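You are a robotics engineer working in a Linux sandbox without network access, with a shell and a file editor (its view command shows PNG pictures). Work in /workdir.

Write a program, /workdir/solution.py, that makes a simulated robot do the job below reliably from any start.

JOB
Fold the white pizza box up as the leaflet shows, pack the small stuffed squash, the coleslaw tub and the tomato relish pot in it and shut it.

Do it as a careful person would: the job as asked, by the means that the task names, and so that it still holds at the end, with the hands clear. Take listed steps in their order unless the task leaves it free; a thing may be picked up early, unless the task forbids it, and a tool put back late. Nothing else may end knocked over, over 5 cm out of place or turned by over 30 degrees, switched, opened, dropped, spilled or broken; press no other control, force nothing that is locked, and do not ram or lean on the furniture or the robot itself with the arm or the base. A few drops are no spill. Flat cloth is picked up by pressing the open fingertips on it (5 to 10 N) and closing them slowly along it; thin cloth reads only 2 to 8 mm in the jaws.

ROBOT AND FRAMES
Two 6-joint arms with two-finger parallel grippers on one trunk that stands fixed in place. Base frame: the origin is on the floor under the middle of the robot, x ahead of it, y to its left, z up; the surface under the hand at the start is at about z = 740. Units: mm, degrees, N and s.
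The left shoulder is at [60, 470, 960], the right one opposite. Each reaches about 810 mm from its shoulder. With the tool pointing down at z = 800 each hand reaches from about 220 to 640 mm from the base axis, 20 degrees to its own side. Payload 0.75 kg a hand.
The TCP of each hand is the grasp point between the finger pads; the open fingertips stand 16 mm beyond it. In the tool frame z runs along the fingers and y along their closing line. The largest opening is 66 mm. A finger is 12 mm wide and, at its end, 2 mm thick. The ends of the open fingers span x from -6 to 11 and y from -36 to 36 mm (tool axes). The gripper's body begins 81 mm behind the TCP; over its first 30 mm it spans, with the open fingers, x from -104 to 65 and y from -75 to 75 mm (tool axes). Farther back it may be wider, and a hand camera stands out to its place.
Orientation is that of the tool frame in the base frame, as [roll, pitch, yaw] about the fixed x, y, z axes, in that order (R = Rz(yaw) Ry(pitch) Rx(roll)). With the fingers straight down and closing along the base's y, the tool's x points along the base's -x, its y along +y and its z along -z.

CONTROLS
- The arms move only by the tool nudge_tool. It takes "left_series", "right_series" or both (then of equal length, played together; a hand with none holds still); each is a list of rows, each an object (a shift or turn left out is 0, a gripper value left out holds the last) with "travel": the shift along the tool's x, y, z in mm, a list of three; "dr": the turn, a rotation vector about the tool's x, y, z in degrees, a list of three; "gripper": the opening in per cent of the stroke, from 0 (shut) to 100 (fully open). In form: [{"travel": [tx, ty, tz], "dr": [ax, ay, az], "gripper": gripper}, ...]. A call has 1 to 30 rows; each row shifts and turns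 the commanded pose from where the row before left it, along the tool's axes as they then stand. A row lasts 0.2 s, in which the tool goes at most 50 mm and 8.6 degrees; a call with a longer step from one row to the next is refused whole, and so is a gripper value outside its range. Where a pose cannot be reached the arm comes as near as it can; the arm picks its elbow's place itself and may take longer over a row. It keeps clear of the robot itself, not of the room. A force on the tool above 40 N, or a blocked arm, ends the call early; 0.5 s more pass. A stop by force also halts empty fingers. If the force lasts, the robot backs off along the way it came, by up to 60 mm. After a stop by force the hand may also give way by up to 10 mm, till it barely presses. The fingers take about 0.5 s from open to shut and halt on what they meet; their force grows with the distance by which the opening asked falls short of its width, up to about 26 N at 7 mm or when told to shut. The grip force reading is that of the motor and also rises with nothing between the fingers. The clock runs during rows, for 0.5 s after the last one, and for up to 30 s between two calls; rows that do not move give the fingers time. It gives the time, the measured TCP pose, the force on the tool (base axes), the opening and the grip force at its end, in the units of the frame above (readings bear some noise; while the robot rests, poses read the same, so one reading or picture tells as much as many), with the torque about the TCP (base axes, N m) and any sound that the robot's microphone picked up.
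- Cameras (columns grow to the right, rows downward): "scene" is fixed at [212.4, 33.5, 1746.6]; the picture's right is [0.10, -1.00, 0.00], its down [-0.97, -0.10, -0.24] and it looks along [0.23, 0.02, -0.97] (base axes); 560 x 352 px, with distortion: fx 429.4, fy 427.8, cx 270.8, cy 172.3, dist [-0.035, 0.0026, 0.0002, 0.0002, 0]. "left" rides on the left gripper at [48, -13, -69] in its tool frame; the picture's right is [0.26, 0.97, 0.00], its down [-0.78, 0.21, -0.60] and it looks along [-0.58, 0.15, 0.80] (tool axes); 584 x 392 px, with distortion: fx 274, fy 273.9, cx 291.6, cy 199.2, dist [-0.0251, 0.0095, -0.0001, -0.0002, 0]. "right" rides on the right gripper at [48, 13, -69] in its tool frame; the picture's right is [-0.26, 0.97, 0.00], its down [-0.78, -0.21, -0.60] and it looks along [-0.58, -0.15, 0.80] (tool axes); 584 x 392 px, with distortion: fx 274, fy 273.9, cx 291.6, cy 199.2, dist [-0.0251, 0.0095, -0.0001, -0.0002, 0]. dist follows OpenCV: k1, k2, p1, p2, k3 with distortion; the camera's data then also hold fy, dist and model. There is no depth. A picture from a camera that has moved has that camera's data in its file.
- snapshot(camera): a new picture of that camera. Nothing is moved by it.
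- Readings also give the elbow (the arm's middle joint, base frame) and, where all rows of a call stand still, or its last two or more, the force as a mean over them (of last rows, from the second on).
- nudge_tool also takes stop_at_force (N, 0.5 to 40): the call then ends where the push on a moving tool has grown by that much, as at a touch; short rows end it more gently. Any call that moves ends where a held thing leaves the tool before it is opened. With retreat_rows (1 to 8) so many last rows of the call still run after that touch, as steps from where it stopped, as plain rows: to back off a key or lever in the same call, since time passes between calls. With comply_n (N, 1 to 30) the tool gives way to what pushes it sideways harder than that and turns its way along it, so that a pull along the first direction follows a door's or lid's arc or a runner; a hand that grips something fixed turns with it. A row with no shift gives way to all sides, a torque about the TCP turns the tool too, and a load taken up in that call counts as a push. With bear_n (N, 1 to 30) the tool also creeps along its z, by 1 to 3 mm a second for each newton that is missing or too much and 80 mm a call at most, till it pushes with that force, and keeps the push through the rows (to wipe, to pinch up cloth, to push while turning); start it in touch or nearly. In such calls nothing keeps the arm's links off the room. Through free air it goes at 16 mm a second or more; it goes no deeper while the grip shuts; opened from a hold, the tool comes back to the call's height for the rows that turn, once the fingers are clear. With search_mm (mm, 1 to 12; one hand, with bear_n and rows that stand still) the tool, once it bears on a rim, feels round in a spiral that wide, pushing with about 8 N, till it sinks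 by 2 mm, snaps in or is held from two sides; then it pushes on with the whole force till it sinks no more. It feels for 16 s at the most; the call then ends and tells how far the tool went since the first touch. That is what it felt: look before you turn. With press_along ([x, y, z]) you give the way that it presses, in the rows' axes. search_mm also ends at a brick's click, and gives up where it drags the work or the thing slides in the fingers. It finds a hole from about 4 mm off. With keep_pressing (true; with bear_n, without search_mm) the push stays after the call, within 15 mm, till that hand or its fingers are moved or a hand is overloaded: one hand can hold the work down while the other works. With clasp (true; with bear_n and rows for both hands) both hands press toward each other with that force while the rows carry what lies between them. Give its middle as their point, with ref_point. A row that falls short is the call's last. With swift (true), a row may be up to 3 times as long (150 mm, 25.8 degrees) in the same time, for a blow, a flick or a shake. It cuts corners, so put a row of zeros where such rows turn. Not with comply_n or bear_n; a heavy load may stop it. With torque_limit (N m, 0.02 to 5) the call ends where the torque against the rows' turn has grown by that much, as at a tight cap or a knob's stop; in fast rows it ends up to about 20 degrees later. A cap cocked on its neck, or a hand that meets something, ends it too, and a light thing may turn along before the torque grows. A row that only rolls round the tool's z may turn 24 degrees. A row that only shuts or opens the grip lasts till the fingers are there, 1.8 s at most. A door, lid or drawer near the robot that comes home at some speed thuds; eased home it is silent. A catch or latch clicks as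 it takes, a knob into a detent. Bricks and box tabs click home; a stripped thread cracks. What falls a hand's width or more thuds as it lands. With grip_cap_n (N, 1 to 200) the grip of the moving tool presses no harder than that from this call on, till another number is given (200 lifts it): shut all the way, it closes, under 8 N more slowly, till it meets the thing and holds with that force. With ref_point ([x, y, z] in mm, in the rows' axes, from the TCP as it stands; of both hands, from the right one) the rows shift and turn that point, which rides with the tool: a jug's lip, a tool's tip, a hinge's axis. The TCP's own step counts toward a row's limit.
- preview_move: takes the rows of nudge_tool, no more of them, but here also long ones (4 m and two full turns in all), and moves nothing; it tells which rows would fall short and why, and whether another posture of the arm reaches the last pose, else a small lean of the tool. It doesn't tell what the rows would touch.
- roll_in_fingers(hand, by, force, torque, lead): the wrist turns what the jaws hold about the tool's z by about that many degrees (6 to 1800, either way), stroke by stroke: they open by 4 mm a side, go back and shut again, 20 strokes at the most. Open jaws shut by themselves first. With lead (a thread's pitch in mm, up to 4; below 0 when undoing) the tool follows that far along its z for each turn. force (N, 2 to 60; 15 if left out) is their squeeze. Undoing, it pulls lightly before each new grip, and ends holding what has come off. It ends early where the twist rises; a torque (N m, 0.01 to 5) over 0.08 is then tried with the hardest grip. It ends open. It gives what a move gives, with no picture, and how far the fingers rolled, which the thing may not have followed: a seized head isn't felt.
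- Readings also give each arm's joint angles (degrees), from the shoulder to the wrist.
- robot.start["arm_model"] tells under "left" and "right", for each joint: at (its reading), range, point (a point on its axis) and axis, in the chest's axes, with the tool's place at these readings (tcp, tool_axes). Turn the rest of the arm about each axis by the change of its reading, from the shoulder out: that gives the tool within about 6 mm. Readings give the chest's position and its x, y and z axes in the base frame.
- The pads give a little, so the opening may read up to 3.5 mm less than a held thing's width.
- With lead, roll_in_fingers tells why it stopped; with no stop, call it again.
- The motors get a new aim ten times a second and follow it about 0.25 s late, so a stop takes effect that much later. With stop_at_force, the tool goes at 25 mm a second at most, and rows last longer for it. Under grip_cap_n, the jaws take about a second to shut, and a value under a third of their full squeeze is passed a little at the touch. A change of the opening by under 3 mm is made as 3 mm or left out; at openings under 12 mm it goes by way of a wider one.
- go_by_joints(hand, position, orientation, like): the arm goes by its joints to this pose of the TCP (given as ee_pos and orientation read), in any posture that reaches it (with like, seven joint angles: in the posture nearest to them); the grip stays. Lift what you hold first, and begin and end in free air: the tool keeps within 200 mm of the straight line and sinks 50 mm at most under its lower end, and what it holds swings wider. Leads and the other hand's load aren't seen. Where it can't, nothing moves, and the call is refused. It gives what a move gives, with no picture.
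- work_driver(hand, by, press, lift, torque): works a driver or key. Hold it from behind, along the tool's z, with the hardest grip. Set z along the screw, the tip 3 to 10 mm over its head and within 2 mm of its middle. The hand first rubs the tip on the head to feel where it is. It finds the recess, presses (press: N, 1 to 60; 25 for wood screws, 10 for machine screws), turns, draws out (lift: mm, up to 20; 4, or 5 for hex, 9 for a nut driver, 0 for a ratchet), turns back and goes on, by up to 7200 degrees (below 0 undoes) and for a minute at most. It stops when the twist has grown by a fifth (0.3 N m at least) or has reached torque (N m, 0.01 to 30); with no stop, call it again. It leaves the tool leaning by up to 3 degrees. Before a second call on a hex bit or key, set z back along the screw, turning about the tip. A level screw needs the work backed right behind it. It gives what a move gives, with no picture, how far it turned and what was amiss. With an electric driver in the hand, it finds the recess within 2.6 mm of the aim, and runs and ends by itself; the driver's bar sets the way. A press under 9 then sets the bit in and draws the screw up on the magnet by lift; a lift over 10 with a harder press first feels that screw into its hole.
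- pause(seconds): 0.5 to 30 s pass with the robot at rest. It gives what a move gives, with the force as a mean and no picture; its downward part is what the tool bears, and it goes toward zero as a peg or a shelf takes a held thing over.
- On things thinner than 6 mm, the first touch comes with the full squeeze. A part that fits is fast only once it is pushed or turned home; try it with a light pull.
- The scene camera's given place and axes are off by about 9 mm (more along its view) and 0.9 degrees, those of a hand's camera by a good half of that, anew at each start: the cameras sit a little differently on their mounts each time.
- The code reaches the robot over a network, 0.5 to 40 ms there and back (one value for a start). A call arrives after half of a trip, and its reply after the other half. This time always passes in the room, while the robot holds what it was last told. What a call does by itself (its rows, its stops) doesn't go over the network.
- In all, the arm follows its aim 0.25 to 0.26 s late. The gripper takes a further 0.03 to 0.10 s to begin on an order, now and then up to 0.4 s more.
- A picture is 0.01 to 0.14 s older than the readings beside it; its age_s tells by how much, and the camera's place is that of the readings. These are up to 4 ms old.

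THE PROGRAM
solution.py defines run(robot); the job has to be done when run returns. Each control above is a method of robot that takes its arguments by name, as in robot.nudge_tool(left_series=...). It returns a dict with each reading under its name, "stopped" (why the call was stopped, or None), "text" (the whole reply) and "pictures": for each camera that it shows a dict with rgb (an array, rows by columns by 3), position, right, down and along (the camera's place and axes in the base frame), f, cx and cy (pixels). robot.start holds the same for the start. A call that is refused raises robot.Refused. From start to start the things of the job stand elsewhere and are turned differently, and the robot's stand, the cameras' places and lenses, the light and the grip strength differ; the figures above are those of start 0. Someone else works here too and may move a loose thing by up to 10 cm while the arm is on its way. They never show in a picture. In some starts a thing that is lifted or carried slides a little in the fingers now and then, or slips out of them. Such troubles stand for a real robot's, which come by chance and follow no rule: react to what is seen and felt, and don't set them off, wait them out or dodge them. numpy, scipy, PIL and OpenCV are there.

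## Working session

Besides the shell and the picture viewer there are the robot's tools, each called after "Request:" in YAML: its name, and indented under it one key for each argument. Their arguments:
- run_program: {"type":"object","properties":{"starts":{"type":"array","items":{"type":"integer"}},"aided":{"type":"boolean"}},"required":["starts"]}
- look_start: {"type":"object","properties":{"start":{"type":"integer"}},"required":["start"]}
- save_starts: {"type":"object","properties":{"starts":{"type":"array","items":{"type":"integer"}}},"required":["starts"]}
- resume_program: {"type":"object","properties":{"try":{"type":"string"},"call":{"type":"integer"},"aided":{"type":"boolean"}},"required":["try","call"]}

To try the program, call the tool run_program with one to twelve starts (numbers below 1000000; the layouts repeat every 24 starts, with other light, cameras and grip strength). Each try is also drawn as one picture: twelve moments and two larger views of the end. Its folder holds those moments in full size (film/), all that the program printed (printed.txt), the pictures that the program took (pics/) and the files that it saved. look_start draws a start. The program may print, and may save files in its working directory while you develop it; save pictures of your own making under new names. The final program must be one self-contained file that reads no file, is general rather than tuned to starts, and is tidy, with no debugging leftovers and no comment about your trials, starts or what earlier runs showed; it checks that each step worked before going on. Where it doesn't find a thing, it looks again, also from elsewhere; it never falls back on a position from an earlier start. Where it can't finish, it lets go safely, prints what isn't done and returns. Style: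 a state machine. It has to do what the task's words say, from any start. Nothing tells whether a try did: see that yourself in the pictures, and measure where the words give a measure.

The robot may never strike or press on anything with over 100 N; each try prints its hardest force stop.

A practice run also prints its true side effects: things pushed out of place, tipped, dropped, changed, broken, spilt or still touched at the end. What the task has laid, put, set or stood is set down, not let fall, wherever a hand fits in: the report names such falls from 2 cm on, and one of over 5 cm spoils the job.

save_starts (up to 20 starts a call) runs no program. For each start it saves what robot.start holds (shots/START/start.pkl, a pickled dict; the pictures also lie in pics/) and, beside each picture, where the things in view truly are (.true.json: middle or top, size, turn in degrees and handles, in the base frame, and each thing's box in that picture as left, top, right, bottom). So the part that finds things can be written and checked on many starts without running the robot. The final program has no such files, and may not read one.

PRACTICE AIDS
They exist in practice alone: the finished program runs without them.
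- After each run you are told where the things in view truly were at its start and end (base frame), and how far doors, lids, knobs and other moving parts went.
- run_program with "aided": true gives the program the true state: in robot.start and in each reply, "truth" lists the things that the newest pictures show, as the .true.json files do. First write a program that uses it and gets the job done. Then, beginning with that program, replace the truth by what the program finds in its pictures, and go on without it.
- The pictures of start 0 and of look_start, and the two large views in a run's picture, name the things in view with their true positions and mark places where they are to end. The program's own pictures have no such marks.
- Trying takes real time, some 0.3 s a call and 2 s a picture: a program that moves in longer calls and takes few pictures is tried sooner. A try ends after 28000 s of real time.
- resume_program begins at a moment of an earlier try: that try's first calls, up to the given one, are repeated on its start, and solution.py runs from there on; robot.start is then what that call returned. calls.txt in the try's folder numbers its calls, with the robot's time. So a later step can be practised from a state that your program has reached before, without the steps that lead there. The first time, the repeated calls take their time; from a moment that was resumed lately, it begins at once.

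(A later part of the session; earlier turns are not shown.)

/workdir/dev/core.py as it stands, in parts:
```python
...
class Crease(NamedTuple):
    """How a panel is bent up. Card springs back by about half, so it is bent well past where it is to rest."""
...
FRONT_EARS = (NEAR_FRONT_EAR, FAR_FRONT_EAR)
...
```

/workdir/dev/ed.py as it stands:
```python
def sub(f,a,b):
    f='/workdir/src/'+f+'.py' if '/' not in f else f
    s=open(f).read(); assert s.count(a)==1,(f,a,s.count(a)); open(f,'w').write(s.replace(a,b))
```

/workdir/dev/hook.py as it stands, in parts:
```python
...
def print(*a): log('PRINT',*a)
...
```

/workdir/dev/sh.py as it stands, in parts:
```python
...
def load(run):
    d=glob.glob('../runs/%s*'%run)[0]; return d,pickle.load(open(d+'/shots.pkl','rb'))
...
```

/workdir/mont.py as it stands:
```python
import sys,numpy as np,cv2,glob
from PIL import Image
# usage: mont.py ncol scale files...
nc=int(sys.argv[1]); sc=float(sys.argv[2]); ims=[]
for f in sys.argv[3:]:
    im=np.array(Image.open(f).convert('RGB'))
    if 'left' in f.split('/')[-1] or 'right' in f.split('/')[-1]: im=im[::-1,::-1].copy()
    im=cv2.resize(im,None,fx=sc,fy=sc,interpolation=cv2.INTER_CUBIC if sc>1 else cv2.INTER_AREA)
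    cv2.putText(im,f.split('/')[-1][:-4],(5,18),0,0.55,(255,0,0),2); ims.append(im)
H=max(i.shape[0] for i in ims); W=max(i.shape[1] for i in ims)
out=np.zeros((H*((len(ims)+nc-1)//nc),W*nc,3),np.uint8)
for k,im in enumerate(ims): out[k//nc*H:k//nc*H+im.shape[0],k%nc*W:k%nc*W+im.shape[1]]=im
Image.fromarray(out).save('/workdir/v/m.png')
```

```bash
cd /workdir; cat dev/p7.py | sed -n '/def lidpt/,/def shut/p'; cat dev/p8.py | tail -32; ls dev/e*.py | tail -5; for r in 071 072 073; do echo "-- $r"; cut -c1-220 runs/${r}*/out.txt | tail -22; done
```

```text
def lidpt(t,r,off):
    d=np.array([0,-cosd(t),sind(t)]); n=np.array([0,sind(t),cosd(t)]); w=min(t,90)
    return np.array([0,-86.6-49*cosd(w),1.4+49*sind(w)])+r*d+off*n
def anchor(b,X=-20,Y=25,t=24,V=16):
    C,B=box(b); P=C+B@[X,Y,2.8]; R=frame(B@unit([.2,-1,0])*sind(t)-Z*cosd(t),B@[0,1,0])
    travel(b,at(P+Z*90,R,0),'left'); b.go(left=[at(P+Z*10,R,0)],free=True)
    b.go(left=[at(P,R,0),at(P,R,0,F=-Z*V)],tag='anchor')
def lift(b,top=55):
    C,B=box(b); f=angle(b,'lid flap'); ax=B@[1,0,0]; R0=lean(B@[1,0,0],0)
    def W(t,tilt,w,dep=10,g=None): return at(C+B@lidpt(t,163.1+(40.5-dep)*cosd(f),(40.5-dep)*sind(f)),rv(-ax*tilt)@R0,w,0,g=g)
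    travel(b,W(0,-5,40,-50)); b.go(right=[W(0,-5,40)],free=True)
    b.go(right=[W(0,-5,3,g=0)]*4,grip_cap_n=10,tag='pinch')
    for ts in((10,20),(30,40),(50,top)): b.go(right=[W(t,-5+t*.72,3,g=0) for t in ts],step=20,tag='lift')
    b.pause(3)
    b.go(right=[W(top,-5+top*.72,40)]*2+[W(top,-5+top*.72,40,-30)],tag='open')
    b.go(right=[(b.R.goal[0]+B@[0,-60,60],lean(B@[1,0,0],0))],tag='away',free=True)
def lift(b,sx=1,r=75,top=90):
    C,B=box(b); f=angle(b,'left lid wing' if sx>0 else 'right lid wing'); ax=B@[1,0,0]; R0=frame(-Z,B@[-1,0,0])
    if (R0[:,0]@B[:,1])>0: R0=frame(-Z,B@[1,0,0])
    def W(t,w,h=22,g=None): return at(C+B@(lidpt(t,r,h)+[sx*(97.3+26*cosd(f)),0,0]),rv(-ax*max(0,t-25)*.5)@R0,w,0,g=g)
    travel(b,W(0,40,90)); b.go(right=[W(0,40)],free=True)
    b.go(right=[W(0,3,g=0)]*4,grip_cap_n=14,tag='pinch')
    for ts in((10,20),(30,40),(50,60),(70,80),(85,top)): b.go(right=[W(t,3,g=0) for t in ts],step=20,tag='lift')
    b.pause(6)
    b.go(right=[W(t,3,g=0) for t in(80,70,60,50)],step=20,tag='down')
    b.go(right=[W(50,30)]*2+[W(50,30,60)],tag='open')
    b.go(right=[(b.R.goal[0]+[0,0,110],None)],tag='away',free=True)
def ear2(b,sx,sy=-1,A=(-22,63),V=20):
    C,B=box(b); O=C+B@[101.5*sx,83.3*sy,2.8]; u=B@[0,sy,0]; v=B@[-sx,0,0]; A=np.array(A,float); P=O+u*A[0]+v*A[1]
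    fing=pick(b,[lambda f,t=t:frame(-Z,f*(u*np.cos(t)+v*np.sin(t))) for t in (-.5,-1.8)],P)
    def S(q,V=V,up=0):
        e=np.array(q)-A; y=unit(u*e[0]+v*e[1])
        return at(P+Z*up,rv(np.cross(y,Z)*5)@frame(-Z,fing*y),min(66,np.linalg.norm(e)),-fing,-Z*V)
    pts=[(37,32),(24,33),(10,35),(-5,35),(-18,32),(-28,27),(-32,24)]
    travel(b,S(pts[0],0,80)); b.go(right=[S(pts[0],0,8)],free=True,turn=8); b.go(right=[S(pts[0],0),S(pts[0])])
    b.go(right=[S(q) for q in pts[1:4]],turn=8,tag='e',grip_cap_n=200); b.go(right=[S(q) for q in pts[4:]],turn=8,tag='e'); b.pause(5)
    b.go(right=[S(q) for q in pts[-2:1:-1]]+[S((22,33)),S((22,33),0),S((22,33),0,80)],turn=8,tag='left')
    b.go(right=[(None,None,66)],free=True)
def shut(b,r=100):
    C,B=box(b); f=angle(b,'lid flap'); ax=B@[1,0,0]; R0=lean(B@[1,0,0],0)
    def W(t,w,dep=10,g=None): return at(C+B@lidpt(t,163.1+(40.5-dep)*cosd(f),(40.5-dep)*sind(f)),rv(-ax*t*.75)@R0,w,0,g=g)
    travel(b,W(0,40,-50)); b.go(right=[W(0,40)],free=True)
    b.go(right=[W(0,10)],grip_cap_n=200); b.go(right=[W(0,3,g=0)]*5,grip_cap_n=8.5,tag='pinch')
    for ts in((10,20),(30,40),(top,)): b.go(right=[W(t,3,g=0) for t in ts],step=20,tag='lift')
    b.pause(3); b.go(right=[W(t,3,g=0) for t in(40,30,25)],step=20,tag='down')
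    b.go(right=[W(25,40)]*2+[W(25,40,-40)],tag='open')
def crease(b,r=113,end=152):
    C,B=box(b); t0=angle(b,'back wall'); a=b.R; ax=B@[1,0,0]
    fing=pick(b,[lambda f,t=t:rv(ax*t)@frame(-Z,B@[0,f,0]) for t in(75,10)],C+B@lidpt(90,r,0))
    def W(t,w=66,off=-1.4,T=0,V=0,dr=0):
        tilt=np.clip(160-t,12,75)
        return at(C+B@lidpt(t,r+dr,off),rv(ax*tilt)@frame(-Z,B@[0,fing,0]),w,-fing,B@[0,cosd(t),-sind(t)]*T-Z*V)
    if t0<10: raise Abort
    g=a.goal[0]; b.go(right=[(g+B@[0,-100,40],None,66)],free=True)
    w=W(t0,66,-12,dr=15); w['tip']=w['tip']-w['R'][:,2]*90; travel(b,w); b.go(right=[W(t0,66,-12,dr=15)],tag='pre',free=True)
    for ts in((t0,30,40,50,60,70),(80,90,97)): b.go(right=[W(t,dr=np.clip((70-t)/3,0,15)) for t in ts],step=15,tag='push')
    b.go(right=[W(97,46),W(97,46),W(97,46,T=8)],tag='fork',grip_cap_n=200)
    p,R=b.L.goal; b.go(left=[(p,R,0,(0,0,0)),(p-R[:,2]*85,R)],tag='off'); b.go(left=[(p+B@[0,200,130],R)],tag='off')
    b.go(right=[W(105,46,T=7),W(115,46,T=5),W(125,46,T=3)],step=15,tag='push')
    b.go(right=[W(t,50) for t in (135,145,end)],step=15,tag='push'); b.pause(10)
    b.go(right=[W(t,52) for t in (140,130,120)],step=15,tag='back')
    b.go(right=[W(t,66,-1.4-(120-t)*.9) for t in (110,100,90,80)],step=15,tag='back')
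    p,R=a.goal; b.go(right=[(p-R[:,2]*50,R)],tag='away')
def raise_lid(b,sx=1,r=75,top=62):
    C,B=box(b); ax=B@[1,0,0]; fing=sx*(1 if (frame(-Z,B@[1,0,0])[:,0]@B[:,1])<0 else -1); R0=frame(-Z,B@[sx*fing,0,0])
    def W(t,w,h=7,g=None,a=2): return at(C+B@(lidpt(t,r,h)+[sx*(97.3-a),0,0]),rv(-ax*t*.45)@R0,w,-fing,g=g)
    travel(b,W(0,50,90,a=6)); b.go(right=[W(0,50,5,a=6)],free=True)
    b.go(right=[W(0,w,h,a=a) for w,h,a in((36,5,4),(28,6,3),(20,8,2),(12,9,2))]+[W(0,3,9,g=0)]*3,grip_cap_n=16,tag='pinch')
    for ts in((10,20),(30,40),(50,top)): b.go(right=[W(t,3,9,g=0) for t in ts],step=20,tag='lift')
    b.pause(4); b.go(right=[W(t,3,9,g=0) for t in(50,40,32)],step=20,tag='down')
    b.go(right=[W(32,w,9,a=5) for w in(15,30,45,50)],tag='open'); b.go(right=[(b.R.goal[0]+Z*90,None)],tag='up')
dev/e6.py
dev/e7.py
dev/e8.py
dev/e9.py
dev/ed.py
-- 071
anchor l e [1.7 5.5 -1.7] tips [391.5 -101.2 741.1] F [-0.2 2.0 22.9] op 0.0 16.4 iw=97 fw=90 wt=82 rfe=90 rs=89 rbe=101 ls=90 lbe=98 lf=103 rlw=45 box 411,-112,741 2 0
pinch r e [1.2 0.3 1.5] tips [516.3 -318.8 751.9] F [4.1 1.7 1.8] op 2.7 15.7 llw=86 box 411,-112,741 2 0
lift r e [-0.6 -1.9 -4.2] tips [514.0 -310.5 788.1] F [0.5 -0.2 -5.3] op 2.3 14.7 llw=88 l=3 box 410,-113,741 1 0
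lift r e [-0.1 -2.4 -3.1] tips [513.7 -286.7 825.0] F [-4.4 -4.1 -2.8] op 2.3 14.9 bw=35 box 410,-113,741 1 0
lift r e [0.8 -5.6 -3.2] tips [513.1 -251.1 852.0] F [-5.6 -5.2 -4.1] op 2.3 14.2 bw=55 box 410,-113,741 1 0
pause box 411,-113,741 1 0
down r e [0.6 -0.2 -1.4] tips [514.7 -295.7 813.3] F [4.4 3.3 -0.4] op 2.3 14.3 l=6 box 411,-112,741 1 0
open r e [0.5 -0.2 -0.4] tips [510.1 -295.8 814.4] [560.4 -294.2 814.3] F [-2.5 -0.8 1.2] op 50.3 0.1 llw=51 l=-0 bw=22 box 411,-112,741 1 0
up r e [0.2 -0.7 -3.5] tips [509.7 -296.3 901.4] [560.0 -294.8 901.1] F [-0.7 -0.3 -2.9] op 50.3 0.1 box 411,-112,741 1 0
pre r e [-1.6 0.5 1.7] tips [413.5 -350.1 860.6] [413.8 -367.1 796.9] F [0.9 -0.7 0.8] op 65.9 0.1 box 410,-112,741 1 0
push r e [2.0 -4.6 -2.0] tips [415.7 -242.5 954.6] [415.3 -260.2 891.2] F [1.6 -1.3 -1.3] op 65.9 0.1 l=9 bw=62 box 410,-112,741 1 0
push r e [1.7 -3.6 -1.8] tips [413.9 -159.6 959.4] [413.9 -190.2 901.0] F [0.3 -1.7 -1.5] op 65.9 0.0 bw=87 box 410,-112,741 1 0
fork r e [2.0 -7.0 -4.8] tips [414.3 -171.7 939.3] [414.2 -193.9 897.1] F [0.4 -0.4 6.9] op 47.6 3.3 lf=123 box 410,-112,741 1 0
off l e [-1.1 5.4 -7.5] tips [379.5 -62.3 810.3] F [3.3 -6.3 -1.3] op 0.0 16.2 box 410,-112,741 1 0
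off l e [-0.8 6.2 -3.6] tips [385.6 99.5 869.2] F [2.6 -3.1 -1.8] op 0.0 16.6 bw=85 box 410,-112,741 1 0
push r e [4.4 -7.4 1.2] tips [415.9 -104.0 911.6] [415.5 -142.8 884.6] F [-3.1 -2.3 4.7] op 47.2 2.9 l=29 bw=91 box 410,-112,741 1 0
push r e [3.7 -1.6 5.5] tips [414.0 -51.6 860.7] [414.7 -101.5 849.9] F [-3.7 -4.7 6.8] op 51.1 1.7 lf=113 l=56 llw=33 rlw=33 box 409,-109,741 1 0
pause llw=30 rlw=30 box 409,-109,741 1 0
back r e [3.8 -4.7 -2.0] tips [415.0 -108.7 919.5] [415.5 -147.6 887.6] F [4.9 2.3 0.0] op 50.3 0.4 lf=104 l=42 llw=40 rlw=35 bw=76 box 409,-101,741 2 0
back r e [0.8 -1.5 0.2] tips [414.3 -247.6 958.1] [414.5 -265.3 894.6] F [1.1 0.3 1.4] op 65.9 0.1 l=31 bw=48 box 408,-97,741 2 0
away r e [1.0 -0.9 -0.6] tips [415.6 -295.4 970.4] [415.4 -312.8 906.8] F [0.3 -0.2 -3.1] op 65.9 0.0 box 408,-97,741 2 0
-- 072
[{"name": "white pizza box", "centre": [408.0, -97.0, 741.0], "size": [203.0, 173.0, 3.0], "yaw": -178.0, "tilt": 0, "foot_top_z": [740.0, 743.0]}, {"name": "white pizza box lid", "centre": [412.0, -232.0, 858.0], "moves
LIMIT right [33.4 51.3 18.3 14.5 109.3 -45.7] [497.0 -124.4 1010.0]
-- 073
[{"name": "white pizza box", "centre": [408.0, -97.0, 741.0], "size": [203.0, 173.0, 3.0], "yaw": -178.0, "tilt": 0, "foot_top_z": [740.0, 743.0]}, {"name": "white pizza box lid", "centre": [412.0, -232.0, 858.0], "moves
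slid r e [3.2 -5.2 -3.3] tips [540.2 -168.3 765.7] F [5.6 4.6 -1.9] op 2.0 22.9 ls=92 rlw=35 iw=97 wt=82 fw=90 lbe=98 rs=89 rbe=101 bw=47 llw=40 box 491,-74,754 -80 6
LIMIT left [66.2 10.6 94.5 -24.4 57.4 174.3] [312.3 70.0 982.1]
```

```bash
cd /workdir; for r in 079 080 081 082; do echo "-- $r"; cut -c1-200 runs/${r}*/out.txt | tail -26 | sed -E 's/ +/ /g'; done | tail -75; ls runs/082*/ runs/082*/film | head -30; sed -n '/def lidpt/,$p' dev/p8.py | head -5; cat dev/tab.py | head -20
```

```text
-- 079
tomato relish pot {'name': 'tomato relish pot', 'centre': [396.0, 140.0, 765.0], 'size': [42.0, 42.0, 30.0], 'yaw': -86.0, 'tilt': 0, 'foot_top_z': [750.0, 780.0]}
over l e [-2.1 1.3 -1.4] tips [401.2 173.9 788.2] [396.3 108.1 787.9] F [-0.8 1.6 1.8] op 65.9 0.0 lf=104 l=31 wt=82 iw=97 llw=40 rlw=35 bw=47 lbe=98 rbe=101 rs=89 box 407,-96,741 2 0
down l e [-0.7 3.0 -0.7] tips [402.7 175.5 756.9] [397.4 109.8 756.6] F [-1.5 1.6 1.5] op 65.9 0.0 fw=90 box 407,-96,741 2 0
grip l e [-0.4 2.0 -1.8] tips [401.8 161.0 755.6] [398.9 122.1 755.7] F [-1.9 2.3 2.1] op 39.0 5.9 box 407,-96,741 2 0
carry l e [4.1 1.5 -2.2] tips [452.7 -99.2 833.5] [419.8 -120.2 833.1] F [-3.4 5.3 0.1] op 39.0 5.8 ls=89 box 407,-96,741 2 0
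set l e [4.3 1.0 3.2] tips [452.8 -99.7 753.7] [420.0 -120.8 753.6] F [-3.6 5.8 4.6] op 39.0 5.0 box 407,-96,741 2 0
up l e [4.8 2.3 -8.1] tips [464.5 -90.9 827.4] [409.1 -126.7 827.2] F [0.8 -1.6 -1.7] op 65.9 0.1 box 407,-96,741 2 0
[('tomato relish pot', [431.0, -104.0, 758.0], 0)]
coleslaw tub {'name': 'coleslaw tub', 'centre': [473.0, 145.0, 769.0], 'size': [56.0, 56.0, 38.0], 'yaw': -86.0, 'tilt': 0, 'foot_top_z': [750.0, 788.0]}
over l e [-1.6 0.2 1.9] tips [493.0 170.0 798.4] [452.5 118.0 799.0] F [0.6 0.4 1.3] op 65.9 0.1 box 407,-96,741 2 0
down l e [-1.9 -0.3 2.0] tips [492.7 169.5 766.6] [452.2 117.6 767.0] F [-0.1 0.7 0.9] op 65.9 0.1 box 407,-96,741 2 0
grip l e [-2.3 -0.1 -0.1] tips [488.6 164.7 764.6] [455.5 122.8 764.8] F [-1.5 0.3 3.2] op 53.4 3.9 box 407,-96,741 2 0
carry l e [-1.0 0.1 0.8] tips [474.9 -37.3 843.9] [432.5 -69.7 843.2] F [-4.6 5.6 -0.8] op 53.4 3.3 box 407,-96,741 2 0
set l e [0.1 -3.0 6.5] tips [476.3 -40.9 764.6] [433.4 -72.7 764.1] F [0.7 -1.8 3.2] op 53.4 3.8 box 407,-96,741 2 0
up l e [0.7 -0.2 -5.0] tips [481.6 -34.1 838.0] [428.9 -73.7 837.6] F [1.1 -1.3 -2.4] op 65.9 0.0 box 409,-92,741 2 0
[('coleslaw tub', [457.0, -55.0, 762.0], 0)]
slid r e [1.0 2.4 -2.4] tips [518.0 -160.7 766.6] F [6.3 4.0 -1.9] op 2.3 23.0 box 465,-69,741 -79 0
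-- 080
-- 081
pre l e [1.1 3.7 -1.3] tips [323.3 51.7 884.1] F [-0.7 2.7 -0.4] op 0.0 0.1 llw=40 rlw=35 lf=104 l=30 lbe=98 rbe=101 ls=89 rs=89 bw=46 wt=82 box 465,-69,741 -79 0
pre r e [-0.2 1.9 -0.1] tips [378.4 -226.1 886.0] F [-2.9 -1.8 0.2] op 0.0 15.8 box 465,-69,741 -79 0
A1 (np.float64(76.45), 0, 0) r [129.3 105.0 33.8] e [-0.4 0.6 0.3] F [1.9 -2.7 1.0] l [-134.3 104.1 32.2] e [-2.2 2.3 -0.2] F [-4.4 -0.7 0.0] w 40 39 bw 46 l 30 [0.0 0.0 0.0]
A1 (np.float64(76.45), 0.15, 0) r [126.2 105.1 35.7] e [0.2 0.7 -0.3] F [1.1 -2.2 0.7] l [-130.9 104.2 36.2] e [-2.5 3.6 -0.5] F [-4.1 -1.6 1.7] w 40 46 bw 45 l 31 [0.0 0.0 0.0]
A1 (np.float64(76.45), 0.3, 1) r [120.8 104.8 41.1] e [-1.0 -0.1 -0.5] F [2.5 -3.4 1.1] l [-125.2 104.1 40.6] e [-1.2 1.2 -0.8] F [-6.0 -0.9 0.9] w 51 56 bw 44 l 31 [0.0 0.0 0.0]
A1 (np.float64(76.45), 0.45, 2) r [114.4 105.2 45.7] e [-1.7 0.4 0.3] F [3.6 -3.3 1.1] l [-120.4 104.2 43.6] e [-0.4 -0.3 -0.8] F [-4.9 -1.0 0.7] w 61 65 bw 44 l 31 [1.0 -0.2 0.0]
A1 (np.float64(76.45), 0.6, 3) r [109.1 104.7 48.3] e [-2.1 0.7 0.1] F [3.1 -3.3 0.3] l [-113.8 104.1 46.7] e [0.8 -0.1 -0.8] F [-5.8 -1.6 -0.3] w 69 75 bw 44 l 31 [1.0 -0.2 0.0]
A1 (np.float64(76.45), 0.7, 4) r [105.3 104.6 49.5] e [-2.4 0.4 0.3] F [4.2 -3.0 1.0] l [-109.2 104.2 47.6] e [1.5 -1.0 -0.5] F [-6.4 -0.5 -0.5] w 75 81 bw 44 l 31 [1.0 -0.2 0.0]
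A2 (np.float64(83.16), 0.7, 5) r [99.4 104.8 51.9] e [-8.1 -2.7 0.0] F [3.5 -2.8 1.7] l [-106.9 105.3 49.8] e [3.8 -4.6 0.2] F [-7.7 -2.9 0.8] w 84 84 bw 47 l 34 [1.0 -0.2 0.0]
A2 (np.float64(89.87), 0.7, 5) r [100.2 105.5 53.4] e [-7.3 -2.5 0.2] F [3.6 -3.0 2.0] l [-107.3 106.7 52.2] e [3.3 -3.4 1.4] F [-6.0 -1.3 0.1] w 82 83 bw 51 l 36 [1.0 -0.2 0.0]
A2 (np.float64(96.58), 0.7, 5) r [99.6 106.2 54.5] e [-8.0 -3.6 -0.1] F [3.5 -3.4 1.8] l [-107.5 108.4 54.1] e [3.2 -3.7 2.1] F [-5.3 -1.1 0.4] w 84 82 bw 55 l 39 [1.0 -0.2 0.0]
A2 (np.float64(103.28999999999999), 0.7, 5) r [98.1 107.2 56.5] e [-9.5 -3.0 -0.7] F [3.1 -4.0 1.9] l [-106.9 110.4 56.6] e [3.8 -2.2 2.4] F [-6.6 -1.8 -0.5] w 85 83 bw 59 l 42 [1.0 -0.2 0.0]
A2 (np.float64(110.0), 0.7, 5) r [97.6 108.3 58.1] e [-9.9 -4.4 -0.9] F [3.3 -4.4 1.1] l [-106.9 112.4 57.8] e [3.7 -3.2 2.9] F [-6.0 -2.1 0.5] w 86 82 bw 63 l 45 [1.0 -0.2 0.0]
-- 082
pre r e [0.0 2.2 0.4] tips [378.7 -225.8 886.5] F [-2.9 -2.0 0.1] op 0.0 15.8 box 465,-69,741 -79 0
A1 [76.5 0.7 4.0] r [105.4 103.3 50.1] e [-2.2 0.6 -0.5] F [4.8 -2.5 1.5] l [-110.8 104.3 47.0] e [-0.1 -2.4 -0.3] F [-5.8 -1.4 -0.6] w 75 78 bw 44 l 30 [1.0 -0.2 0.0]
A2 [110.0 0.7 5.0] r [97.4 109.0 59.1] e [-10.2 -3.2 -1.0] F [3.0 -4.3 1.3] l [-106.5 111.7 58.4] e [4.1 -2.8 1.6] F [-6.4 -2.1 2.2] w 86 83 bw 62 l 46 [1.0 -0.2 0.0]
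B [114.0 0.8 6.0] r [92.8 109.6 59.8] e [-11.3 -4.1 -0.9] F [4.6 -5.1 1.6] l [-102.4 112.6 59.2] e [4.3 -3.7 2.1] F [-7.7 -1.2 1.3] w 93 89 bw 65 l 47 [1.0 -0.2 0.0]
B [118.0 0.9 7.0] r [93.8 111.3 60.7] e [-7.6 -2.5 -1.4] F [8.0 -3.0 0.0] l [-98.8 115.3 61.7] e [2.9 -3.3 1.7] F [-11.9 -3.4 1.9] w 93 92 bw 67 l 49 [0.0 0.0 0.0]
B [122.0 1.0 8.0] r [92.1 113.3 63.8] e [-3.5 -0.9 -2.0] F [10.4 -4.1 0.5] l [-98.7 117.0 62.7] e [1.2 -0.1 1.7] F [-15.1 -3.4 2.3] w 98 96 bw 70 l 50 [2.2 0.6 0.0]
B [127.0 1.0 8.0] r [92.5 115.2 64.5] e [-3.2 -1.6 -1.9] F [9.3 -4.2 1.2] l [-98.7 119.2 63.9] e [1.2 0.1 1.7] F [-13.4 -2.4 1.8] w 97 96 bw 73 l 52 [2.2 0.6 0.0]
B [132.0 1.0 8.0] r [92.9 117.7 65.3] e [-2.8 -1.4 -2.6] F [9.7 -4.3 1.4] l [-98.4 122.0 63.8] e [1.5 0.2 1.6] F [-13.8 -3.9 1.6] w 97 95 bw 76 l 55 [2.2 0.6 0.0]
B [137.0 1.0 8.0] r [93.0 119.2 66.9] e [-2.7 -1.0 -2.1] F [9.7 -4.6 2.0] l [-98.6 123.9 65.4] e [1.2 1.1 2.2] F [-11.3 -2.5 0.3] w 97 95 bw 78 l 57 [2.2 0.6 0.0]
B [142.0 1.0 8.0] r [93.3 119.5 68.0] e [-2.5 0.0 0.7] F [10.4 -6.8 3.7] l [-98.0 124.5 65.8] e [1.8 2.2 5.6] F [-12.5 -3.9 2.7] w 97 98 bw 79 l 58 [2.2 0.6 0.0]
B [147.0 1.0 8.0] r [91.7 116.1 73.5] e [-3.0 0.4 0.5] F [7.2 -4.5 3.9] l [-97.8 122.1 69.0] e [2.9 1.9 7.7] F [-12.2 -1.8 3.5] w 98 98 bw 80 l 59 [3.1 0.4 0.0]
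h 56.53651194900703 125.17529419818733
C [147.0 21.0 8.0] r [96.4 112.5 79.2] e [-4.7 0.9 2.5] F [8.1 -3.2 3.5] l [-101.1 118.2 78.4] e [4.1 1.4 6.6] F [-10.3 -1.2 3.8] w 99 97 bw 81 l 59 [2.9 -0.6 0.0]
C [148.0 15.0 8.0] r [103.4 112.9 79.8] e [-4.4 1.8 2.0] F [9.3 -4.4 3.7] l [-107.4 117.6 78.1] e [4.3 0.8 6.2] F [-11.4 -2.9 3.3] w 98 97 bw 82 l 59 [2.9 -0.6 0.0]
C [149.0 9.0 8.0] r [111.3 114.2 79.0] e [-2.8 3.0 1.6] F [7.8 -2.7 2.3] l [-114.7 118.1 77.3] e [3.4 1.2 5.2] F [-12.6 -3.5 4.1] w 96 89 bw 82 l 59 [2.9 -0.6 0.0]
C [154.0 9.0 8.0] r [110.1 116.1 81.7] e [-3.3 1.8 2.9] F [8.5 -3.4 2.7] l [-115.4 118.5 76.8] e [3.6 1.0 8.2] F [-14.2 -3.5 5.4] w 101 90 bw 84 l 62 [2.9 -0.6 0.0]
C [159.0 9.0 8.0] r [110.6 118.2 84.3] e [-3.1 1.9 4.0] F [9.1 -5.5 4.0] l [-114.9 119.7 79.3] e [3.9 0.6 8.9] F [-13.8 -3.1 6.2] w 102 89 bw 85 l 64 [2.8 -1.6 0.0]
C [164.0 9.0 8.0] r [111.7 123.6 85.4] e [-2.6 0.5 -0.8] F [9.9 -6.4 1.2] l [-115.3 124.9 80.5] e [3.0 -0.4 4.1] F [-12.6 -3.8 2.3] w 93 89 bw 85 l 70 [2.2 -4.5 0.0]
C [169.0 9.0 8.0] r [112.4 126.9 85.4] e [-2.2 -0.4 -0.6] F [9.9 -6.1 1.6] l [-115.4 129.0 81.0] e [2.7 0.1 4.2] F [-13.2 -3.9 2.4] w 92 89 bw 85 l 74 [2.0 -5.5 0.0]
C [173.0 9.0 8.0] r [113.0 128.9 85.6] e [-1.4 0.4 1.1] F [10.2 -7.8 4.9] l [-114.7 131.1 81.3] e [3.4 1.2 5.8] F [-14.6 -4.1 4.9] w 90 89 bw 86 l 76 [2.0 -5.5 0.0]
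off [173.0 12.0 0.0 25.0 70.0] r [137.7 144.4 25.9] e [1.6 -1.3 -10.9] F [-0.4 1.5 -1.7] l [-140.2 145.4 22.8] e [-0.1 -1.1 -7.7] F [5.7 4.3 -1.5] w 89 88 bw 88 l 76 [2.0 -5.5 0.0]
pause llw=89 rlw=88 ls=91 iw=96 l=76 lbe=91 rbe=91 box 460,-72,741 -79 0
press r e [1.2 -2.7 -4.8] tips [504.3 -86.9 786.9] F [4.7 4.6 8.6] op 0.0 16.8 l=94 bw=89 box 456,-65,741 -78 0
pause box 456,-65,741 -78 0
up r e [2.7 -2.2 -2.0] tips [505.9 -86.4 859.7] F [0.5 1.2 -1.7] op 0.0 16.5 box 456,-65,741 -78 0
pause box 456,-65,741 -78 0
runs/082_start12/:
calls.txt
film
film.png
log.pkl
out.txt
pics
printed.txt
shots.pkl
solution.py

runs/082_start12/film:
00_714s.png
01_714s.png
02_717s.png
03_717s.png
04_717s.png
05_763s.png
06_763s.png
07_775s.png
08_775s.png
09_775s.png
10_775s.png
11_775s.png
import json,glob,numpy as np
for s in range(24):
    T={}
    for f in glob.glob(f'shots/{s}/pics/*.true.json'):
        d=json.load(open(f)); d=d if isinstance(d,list) else d.get('things',d.get('truth'))
        for t in d: T[t['name']]=t
    b=T['white pizza box']; C=np.array(b['centre'][:2]); y=(b['yaw']%360-180); a=np.radians(y); B=np.array([[np.cos(a),-np.sin(a)],[np.sin(a),np.cos(a)]])
    def P(t): return np.array(t.get('centre',t.get('top'))[:2])
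    o=f"{s:2d} C({C[0]:.0f},{C[1]:.0f}) {y:4.0f} "
    for n,t in T.items():
        if n.startswith('white'): continue
        p=P(t); q=B.T@(p-C); k=n.split()[-1][:4]
        if k in('boar','leaf'): o+=f"{k}({p[0]:.0f},{p[1]:.0f})B({q[0]:.0f},{q[1]:.0f}){(t['yaw']-y+90)%180-90:.0f} "
        elif k in('squa','tub','pot'): o+=f"{k}[L{np.linalg.norm(p-[60,470]):.0f} R{np.linalg.norm(p-[60,-470]):.0f}] "
        else: o+=f"{k}B({q[0]:.0f},{q[1]:.0f}) "
    print(o)cut: 'runs/080*/out.txt': No such file or directory
```

```bash
cd /workdir; python3 dev/tab.py; python3 - <<'E'
import json,glob
for s in (0,9):
    T={}
    for f in glob.glob(f'shots/{s}/pics/*.true.json'):
        d=json.load(open(f)); d=d if isinstance(d,list) else d.get('things',d.get('truth'))
        for t in d: T[t['name']]=t
    for n,t in T.items():
        if not n.startswith('white pizza box '): print(s,n,{k:v for k,v in t.items() if k in('centre','size','yaw')})
E
python3 - <<'E'
import pickle
d=pickle.load(open('/workdir/runs/083_start0/data.pkl','rb'))
print(type(d),len(d)); 
for x in d[:30]: print({k:(type(v).__name__ if not isinstance(v,str) else v) for k,v in x.items()} if isinstance(x,dict) else [type(y).__name__ if not isinstance(y,str) else y for y in x]); break
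print([ (x.get('tag'),x.get('cam')) if isinstance(x,dict) else x[0] for x in d])
E
ls runs/083_start0/pics | head -50 | tr '\n' ' '
```

```text
 0 C(437,-16)   -5 squa[L550 R954] tub[L449 R868] pot[L391 R819] 
 1 C(479,-153)   11 squa[L697 R936] tub[L604 R839] pot[L549 R779] 
 2 C(384,-87)   -4 squa[L537 R852] tub[L434 R789] pot[L373 R755] boar(467,231)B(61,323)-85 
 3 C(396,-74)  -11 squa[L538 R843] tub[L430 R791] pot[L364 R765] boar(465,230)B(10,312)-84 
 4 C(427,-85)  -17 squa[L488 R839] tub[L414 R751] pot[L378 R700] 
 5 C(357,-168)    2 squa[L532 R706] tub[L431 R673] pot[L372 R663] boar(384,131)B(37,298)74 
 6 C(410,-210)    3 squa[L543 R729] tub[L464 R660] pot[L423 R623] boar(406,120)B(13,330)-89 
 7 C(320,-24)   -1 squa[L405 R826] tub[L514 R882] pot[L587 R924] boar(490,274)B(165,301)89 
 8 C(327,-151)   30 squa[L510 R719] tub[L419 R671] pot[L370 R650] boar(371,143)B(185,233)55 
 9 C(440,-197)  -14 squa[L579 R678] tub[L494 R619] pot[L448 R591] boar(400,71)B(-104,250)-80 
10 C(411,-145)   -5 squa[L533 R751] tub[L444 R688] pot[L396 R657] boar(410,148)B(-27,292)-84 
11 C(427,-154)   -4 squa[L694 R865] tub[L595 R781] pot[L535 R731] 
12 C(422,-164)    0 squa[L621 R819] tub[L526 R741] pot[L471 R696] boar(518,147)B(96,311)-86 
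13 C(411,-48)   23 squa[L505 R828] tub[L409 R764] pot[L355 R729] boar(430,224)B(124,243)71 
14 C(392,-203)  -11 squa[L472 R649] tub[L565 R700] pot[L630 R741] boar(434,96)B(-16,302)-86 
15 C(427,-47)   20 squa[L543 R871] tub[L425 R838] pot[L351 R825] boar(483,266)B(160,275)55 
16 C(346,-91)    7 squa[L494 R751] tub[L402 R700] pot[L352 R677] boar(378,173)B(64,258)81 
17 C(366,-7)   13 squa[L292 R770] tub[L384 R819] pot[L451 R857] boar(348,275)B(46,279)80 
18 C(511,-321)    9 squa[L652 R784] tub[L623 R667] pot[L616 R592] 
19 C(415,-232)   -6 squa[L619 R724] tub[L525 R659] pot[L472 R625] boar(461,81)B(13,316)-88 
20 C(437,-44)  -11 squa[L569 R878] tub[L465 R809] pot[L402 R771] boar(505,235)B(14,287)-77 
21 C(404,-35)    6 squa[L460 R817] tub[L562 R892] pot[L631 R945] boar(535,250)B(160,270)-90 
22 C(311,-292)   -2 squa[L559 R682] tub[L528 R580] pot[L521 R519] boar(394,50)B(71,345)-63 leaf(615,-341)B(306,-38)-85 
23 C(456,-147)    8 squa[L541 R832] tub[L451 R754] pot[L402 R711] boar(462,201)B(54,344)-89 
0 white pizza box {'centre': [437.0, -16.0, 741.0], 'size': [203.0, 173.0, 3.0], 'yaw': 175.0}
0 small stuffed squash {'centre': [590.0, 323.0, 768.0], 'size': [56.0, 125.0, 37.0], 'yaw': -76.0}
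0 coleslaw tub {'centre': [473.0, 294.0, 769.0], 'size': [56.0, 56.0, 38.0], 'yaw': -76.0}
0 tomato relish pot {'centre': [399.0, 275.0, 765.0], 'size': [42.0, 42.0, 30.0], 'yaw': -76.0}
9 white pizza box {'centre': [440.0, -197.0, 741.0], 'size': [203.0, 173.0, 3.0], 'yaw': 166.0}
9 small stuffed squash {'centre': [475.0, 66.0, 768.0], 'size': [56.0, 125.0, 37.0], 'yaw': -94.0}
9 coleslaw tub {'centre': [355.0, 74.0, 769.0], 'size': [56.0, 56.0, 38.0], 'yaw': -94.0}
9 tomato relish pot {'centre': [279.0, 79.0, 765.0], 'size': [42.0, 42.0, 30.0], 'yaw': -94.0}
9 cherry cheese board {'centre': [400.0, 71.0, 745.0], 'size': [120.0, 300.0, 10.0], 'yaw': -94.0}
<class 'list'> 14
{'cam': 'scene', 'tag': 'park', 'pic': 'dict', 'tcp': 'ndarray', 'axes': 'ndarray', 'op': 'float', 'e': 'ndarray', 'truth': 'list'}
[('park', 'scene'), ('r0', 'right'), ('r1', 'right'), ('r2', 'right'), ('r3', 'right'), ('r4', 'right'), ('r6', 'right'), ('r8', 'right'), ('l0', 'left'), ('l1', 'left'), ('l2', 'left'), ('small stuffed squash', 'left'), ('coleslaw tub', 'left'), ('tomato relish pot', 'left')]
000_left.json 000_left.png 000_right.json 000_right.png 000_scene.json 000_scene.png 002_scene.json 002_scene.png 004_right.json 004_right.png 007_right.json 007_right.png 010_right.json 010_right.png 014_right.json 014_right.png 017_right.json 017_right.png 019_right.json 019_right.png 022_right.json 022_right.png 026_left.json 026_left.png 028_left.json 028_left.png 031_left.json 031_left.png 033_left.json 033_left.png 036_left.json 036_left.png 038_left.json 038_left.png 
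```

View /workdir/runs/082_start12/film.png

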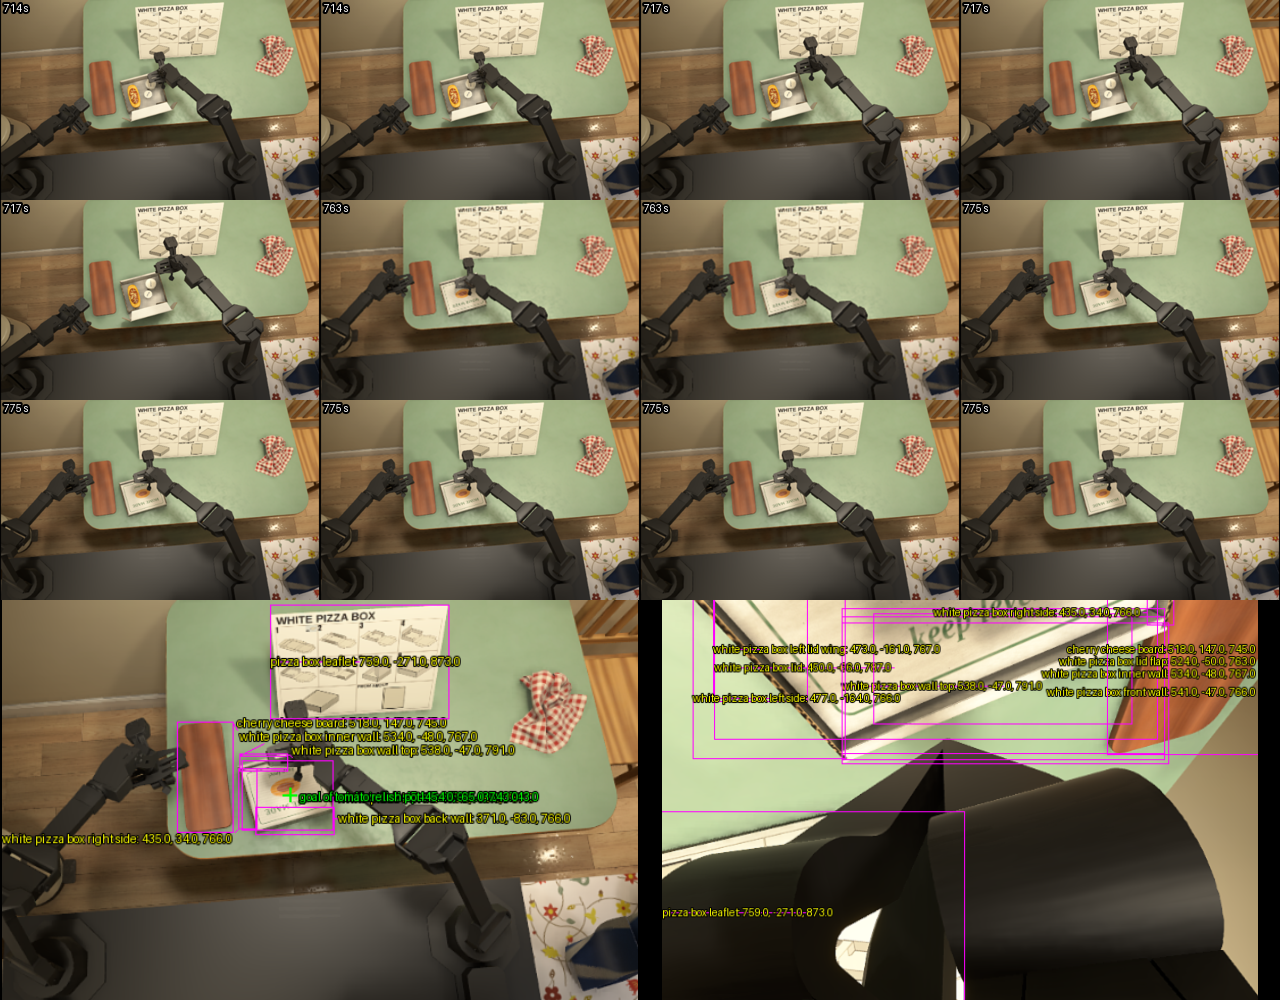

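```bash
cd /workdir; tail -5 runs/089_start9/printed.txt | cut -c1-400; cd dev; cat > /tmp/f1.py <<'E'
from ed import sub
sub('g_fold','''    beside: tuple = ()


FRONT''','''    beside: tuple = ()
    first: tuple = (30, 12)  # tilt and squeeze of the first stroke, in which only friction holds the edge
    squeeze: float = 9


FRONT''')
sub('g_fold','''ROLL_CREASE = Crease(TOP, 53, (-10, 15), 75, 135, 2, (150, 28, 3), (INNER, *FRONT_EARS))''',
'''# Squeezed harder, the roll buckles at the inner wall's crease instead.
ROLL_CREASE = Crease(TOP, 53, (-10, 15), 71, 135, 2, (150, 28, 3), (INNER, *FRONT_EARS), (44, 8), 8)''')
sub('g_fold','''        hand, goal = work.right, self.crease.goal
        tilts = np.arange(10, 31 if rest < 7 else self.STEEPEST + 1)
''','''        hand, goal = work.right, self.goal(rest)
        steepest, squeeze = self.crease.first if rest < 7 else (self.STEEPEST, self.crease.squeeze)
        tilts, slack = np.arange(10, steepest + 1), np.clip(self.inset, 6, 11)
''')
sub('g_fold','grip=max(width - 11, self.span','grip=max(width - slack, self.span')
sub('g_fold','grip_cap_n=12 if rest < 7 else 11)','grip_cap_n=squeeze)')
sub('g_fold','''    def carry_out(self, work):
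        hand, crease = work.right, self.crease
''','''    def goal(self, rest):
        return self.crease.goal

    def carry_out(self, work):
        hand, crease = work.right, self.crease
''')
sub('g_fold','''    STEEPEST, ASIDE = 45, 12

''','''    STEEPEST, ASIDE = 45, 12

    def goal(self, rest):
        """The stroke that takes the wall upright has to begin from well up."""
        return self.crease.goal if rest > 25 else 66

''')
sub('g_fold','ANCHOR, PRESS, HOLD, REST = (-30, 25), 26, 3, 66','ANCHOR, PRESS, HOLD, REST = (-30, 25), 23, 3, 66')
sub('f_work','''    PRESS = 14
''','''    PRESS = 9
''')
E
python3 /tmp/f1.py; cd ..; python3 mont.py 4 0.55 runs/083_start0/pics/0{02_scene,33_left,36_left,38_left}.png runs/083_start7/pics/0{02_scene,3[3-9]_left}.png runs/083_start18/pics/002_scene.png $(ls runs/083_start18/pics/*left.png | tail -3) runs/083_start22/pics/002_scene.png $(ls runs/083_start22/pics/*left.png | tail -3)
```

```text
Traceback (most recent call last):
  File "/tmp/f1.py", line 1, in <module>
    from ed import sub
ModuleNotFoundError: No module named 'ed'
```

View /workdir/v/m.png

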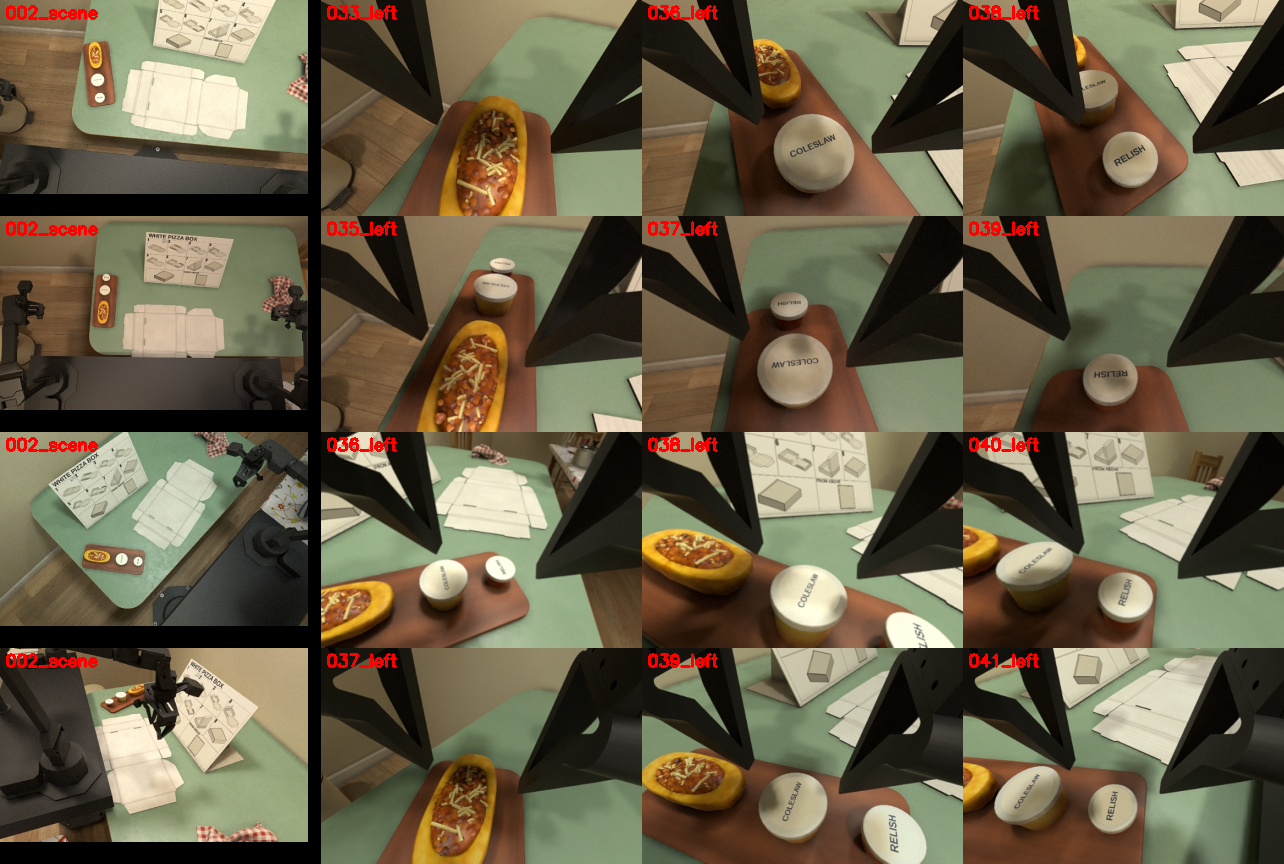

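```bash
cd /workdir; cp /tmp/f1.py dev/_f.py; (cd dev; python3 _f.py); ls runs/077*/pics runs/079*/pics runs/082*/pics | grep png | tr '\n' ' '; python3 mont.py 4 0.55 $(ls runs/077*/pics/*left.png | tail -2) $(ls runs/079*/pics/*left.png | tail -4) $(ls runs/082*/pics/*.png | tail -4) runs/082*/film/00_714s.png
```

```text
389_scene.png 392_left.png 397_left.png 399_scene.png 401_scene.png 402_scene.png 405_left.png 410_left.png 412_scene.png 415_left.png 420_left.png 423_scene.png 430_scene.png 433_scene.png 447_left.png 448_right.png 457_left.png 458_right.png 468_scene.png 
```

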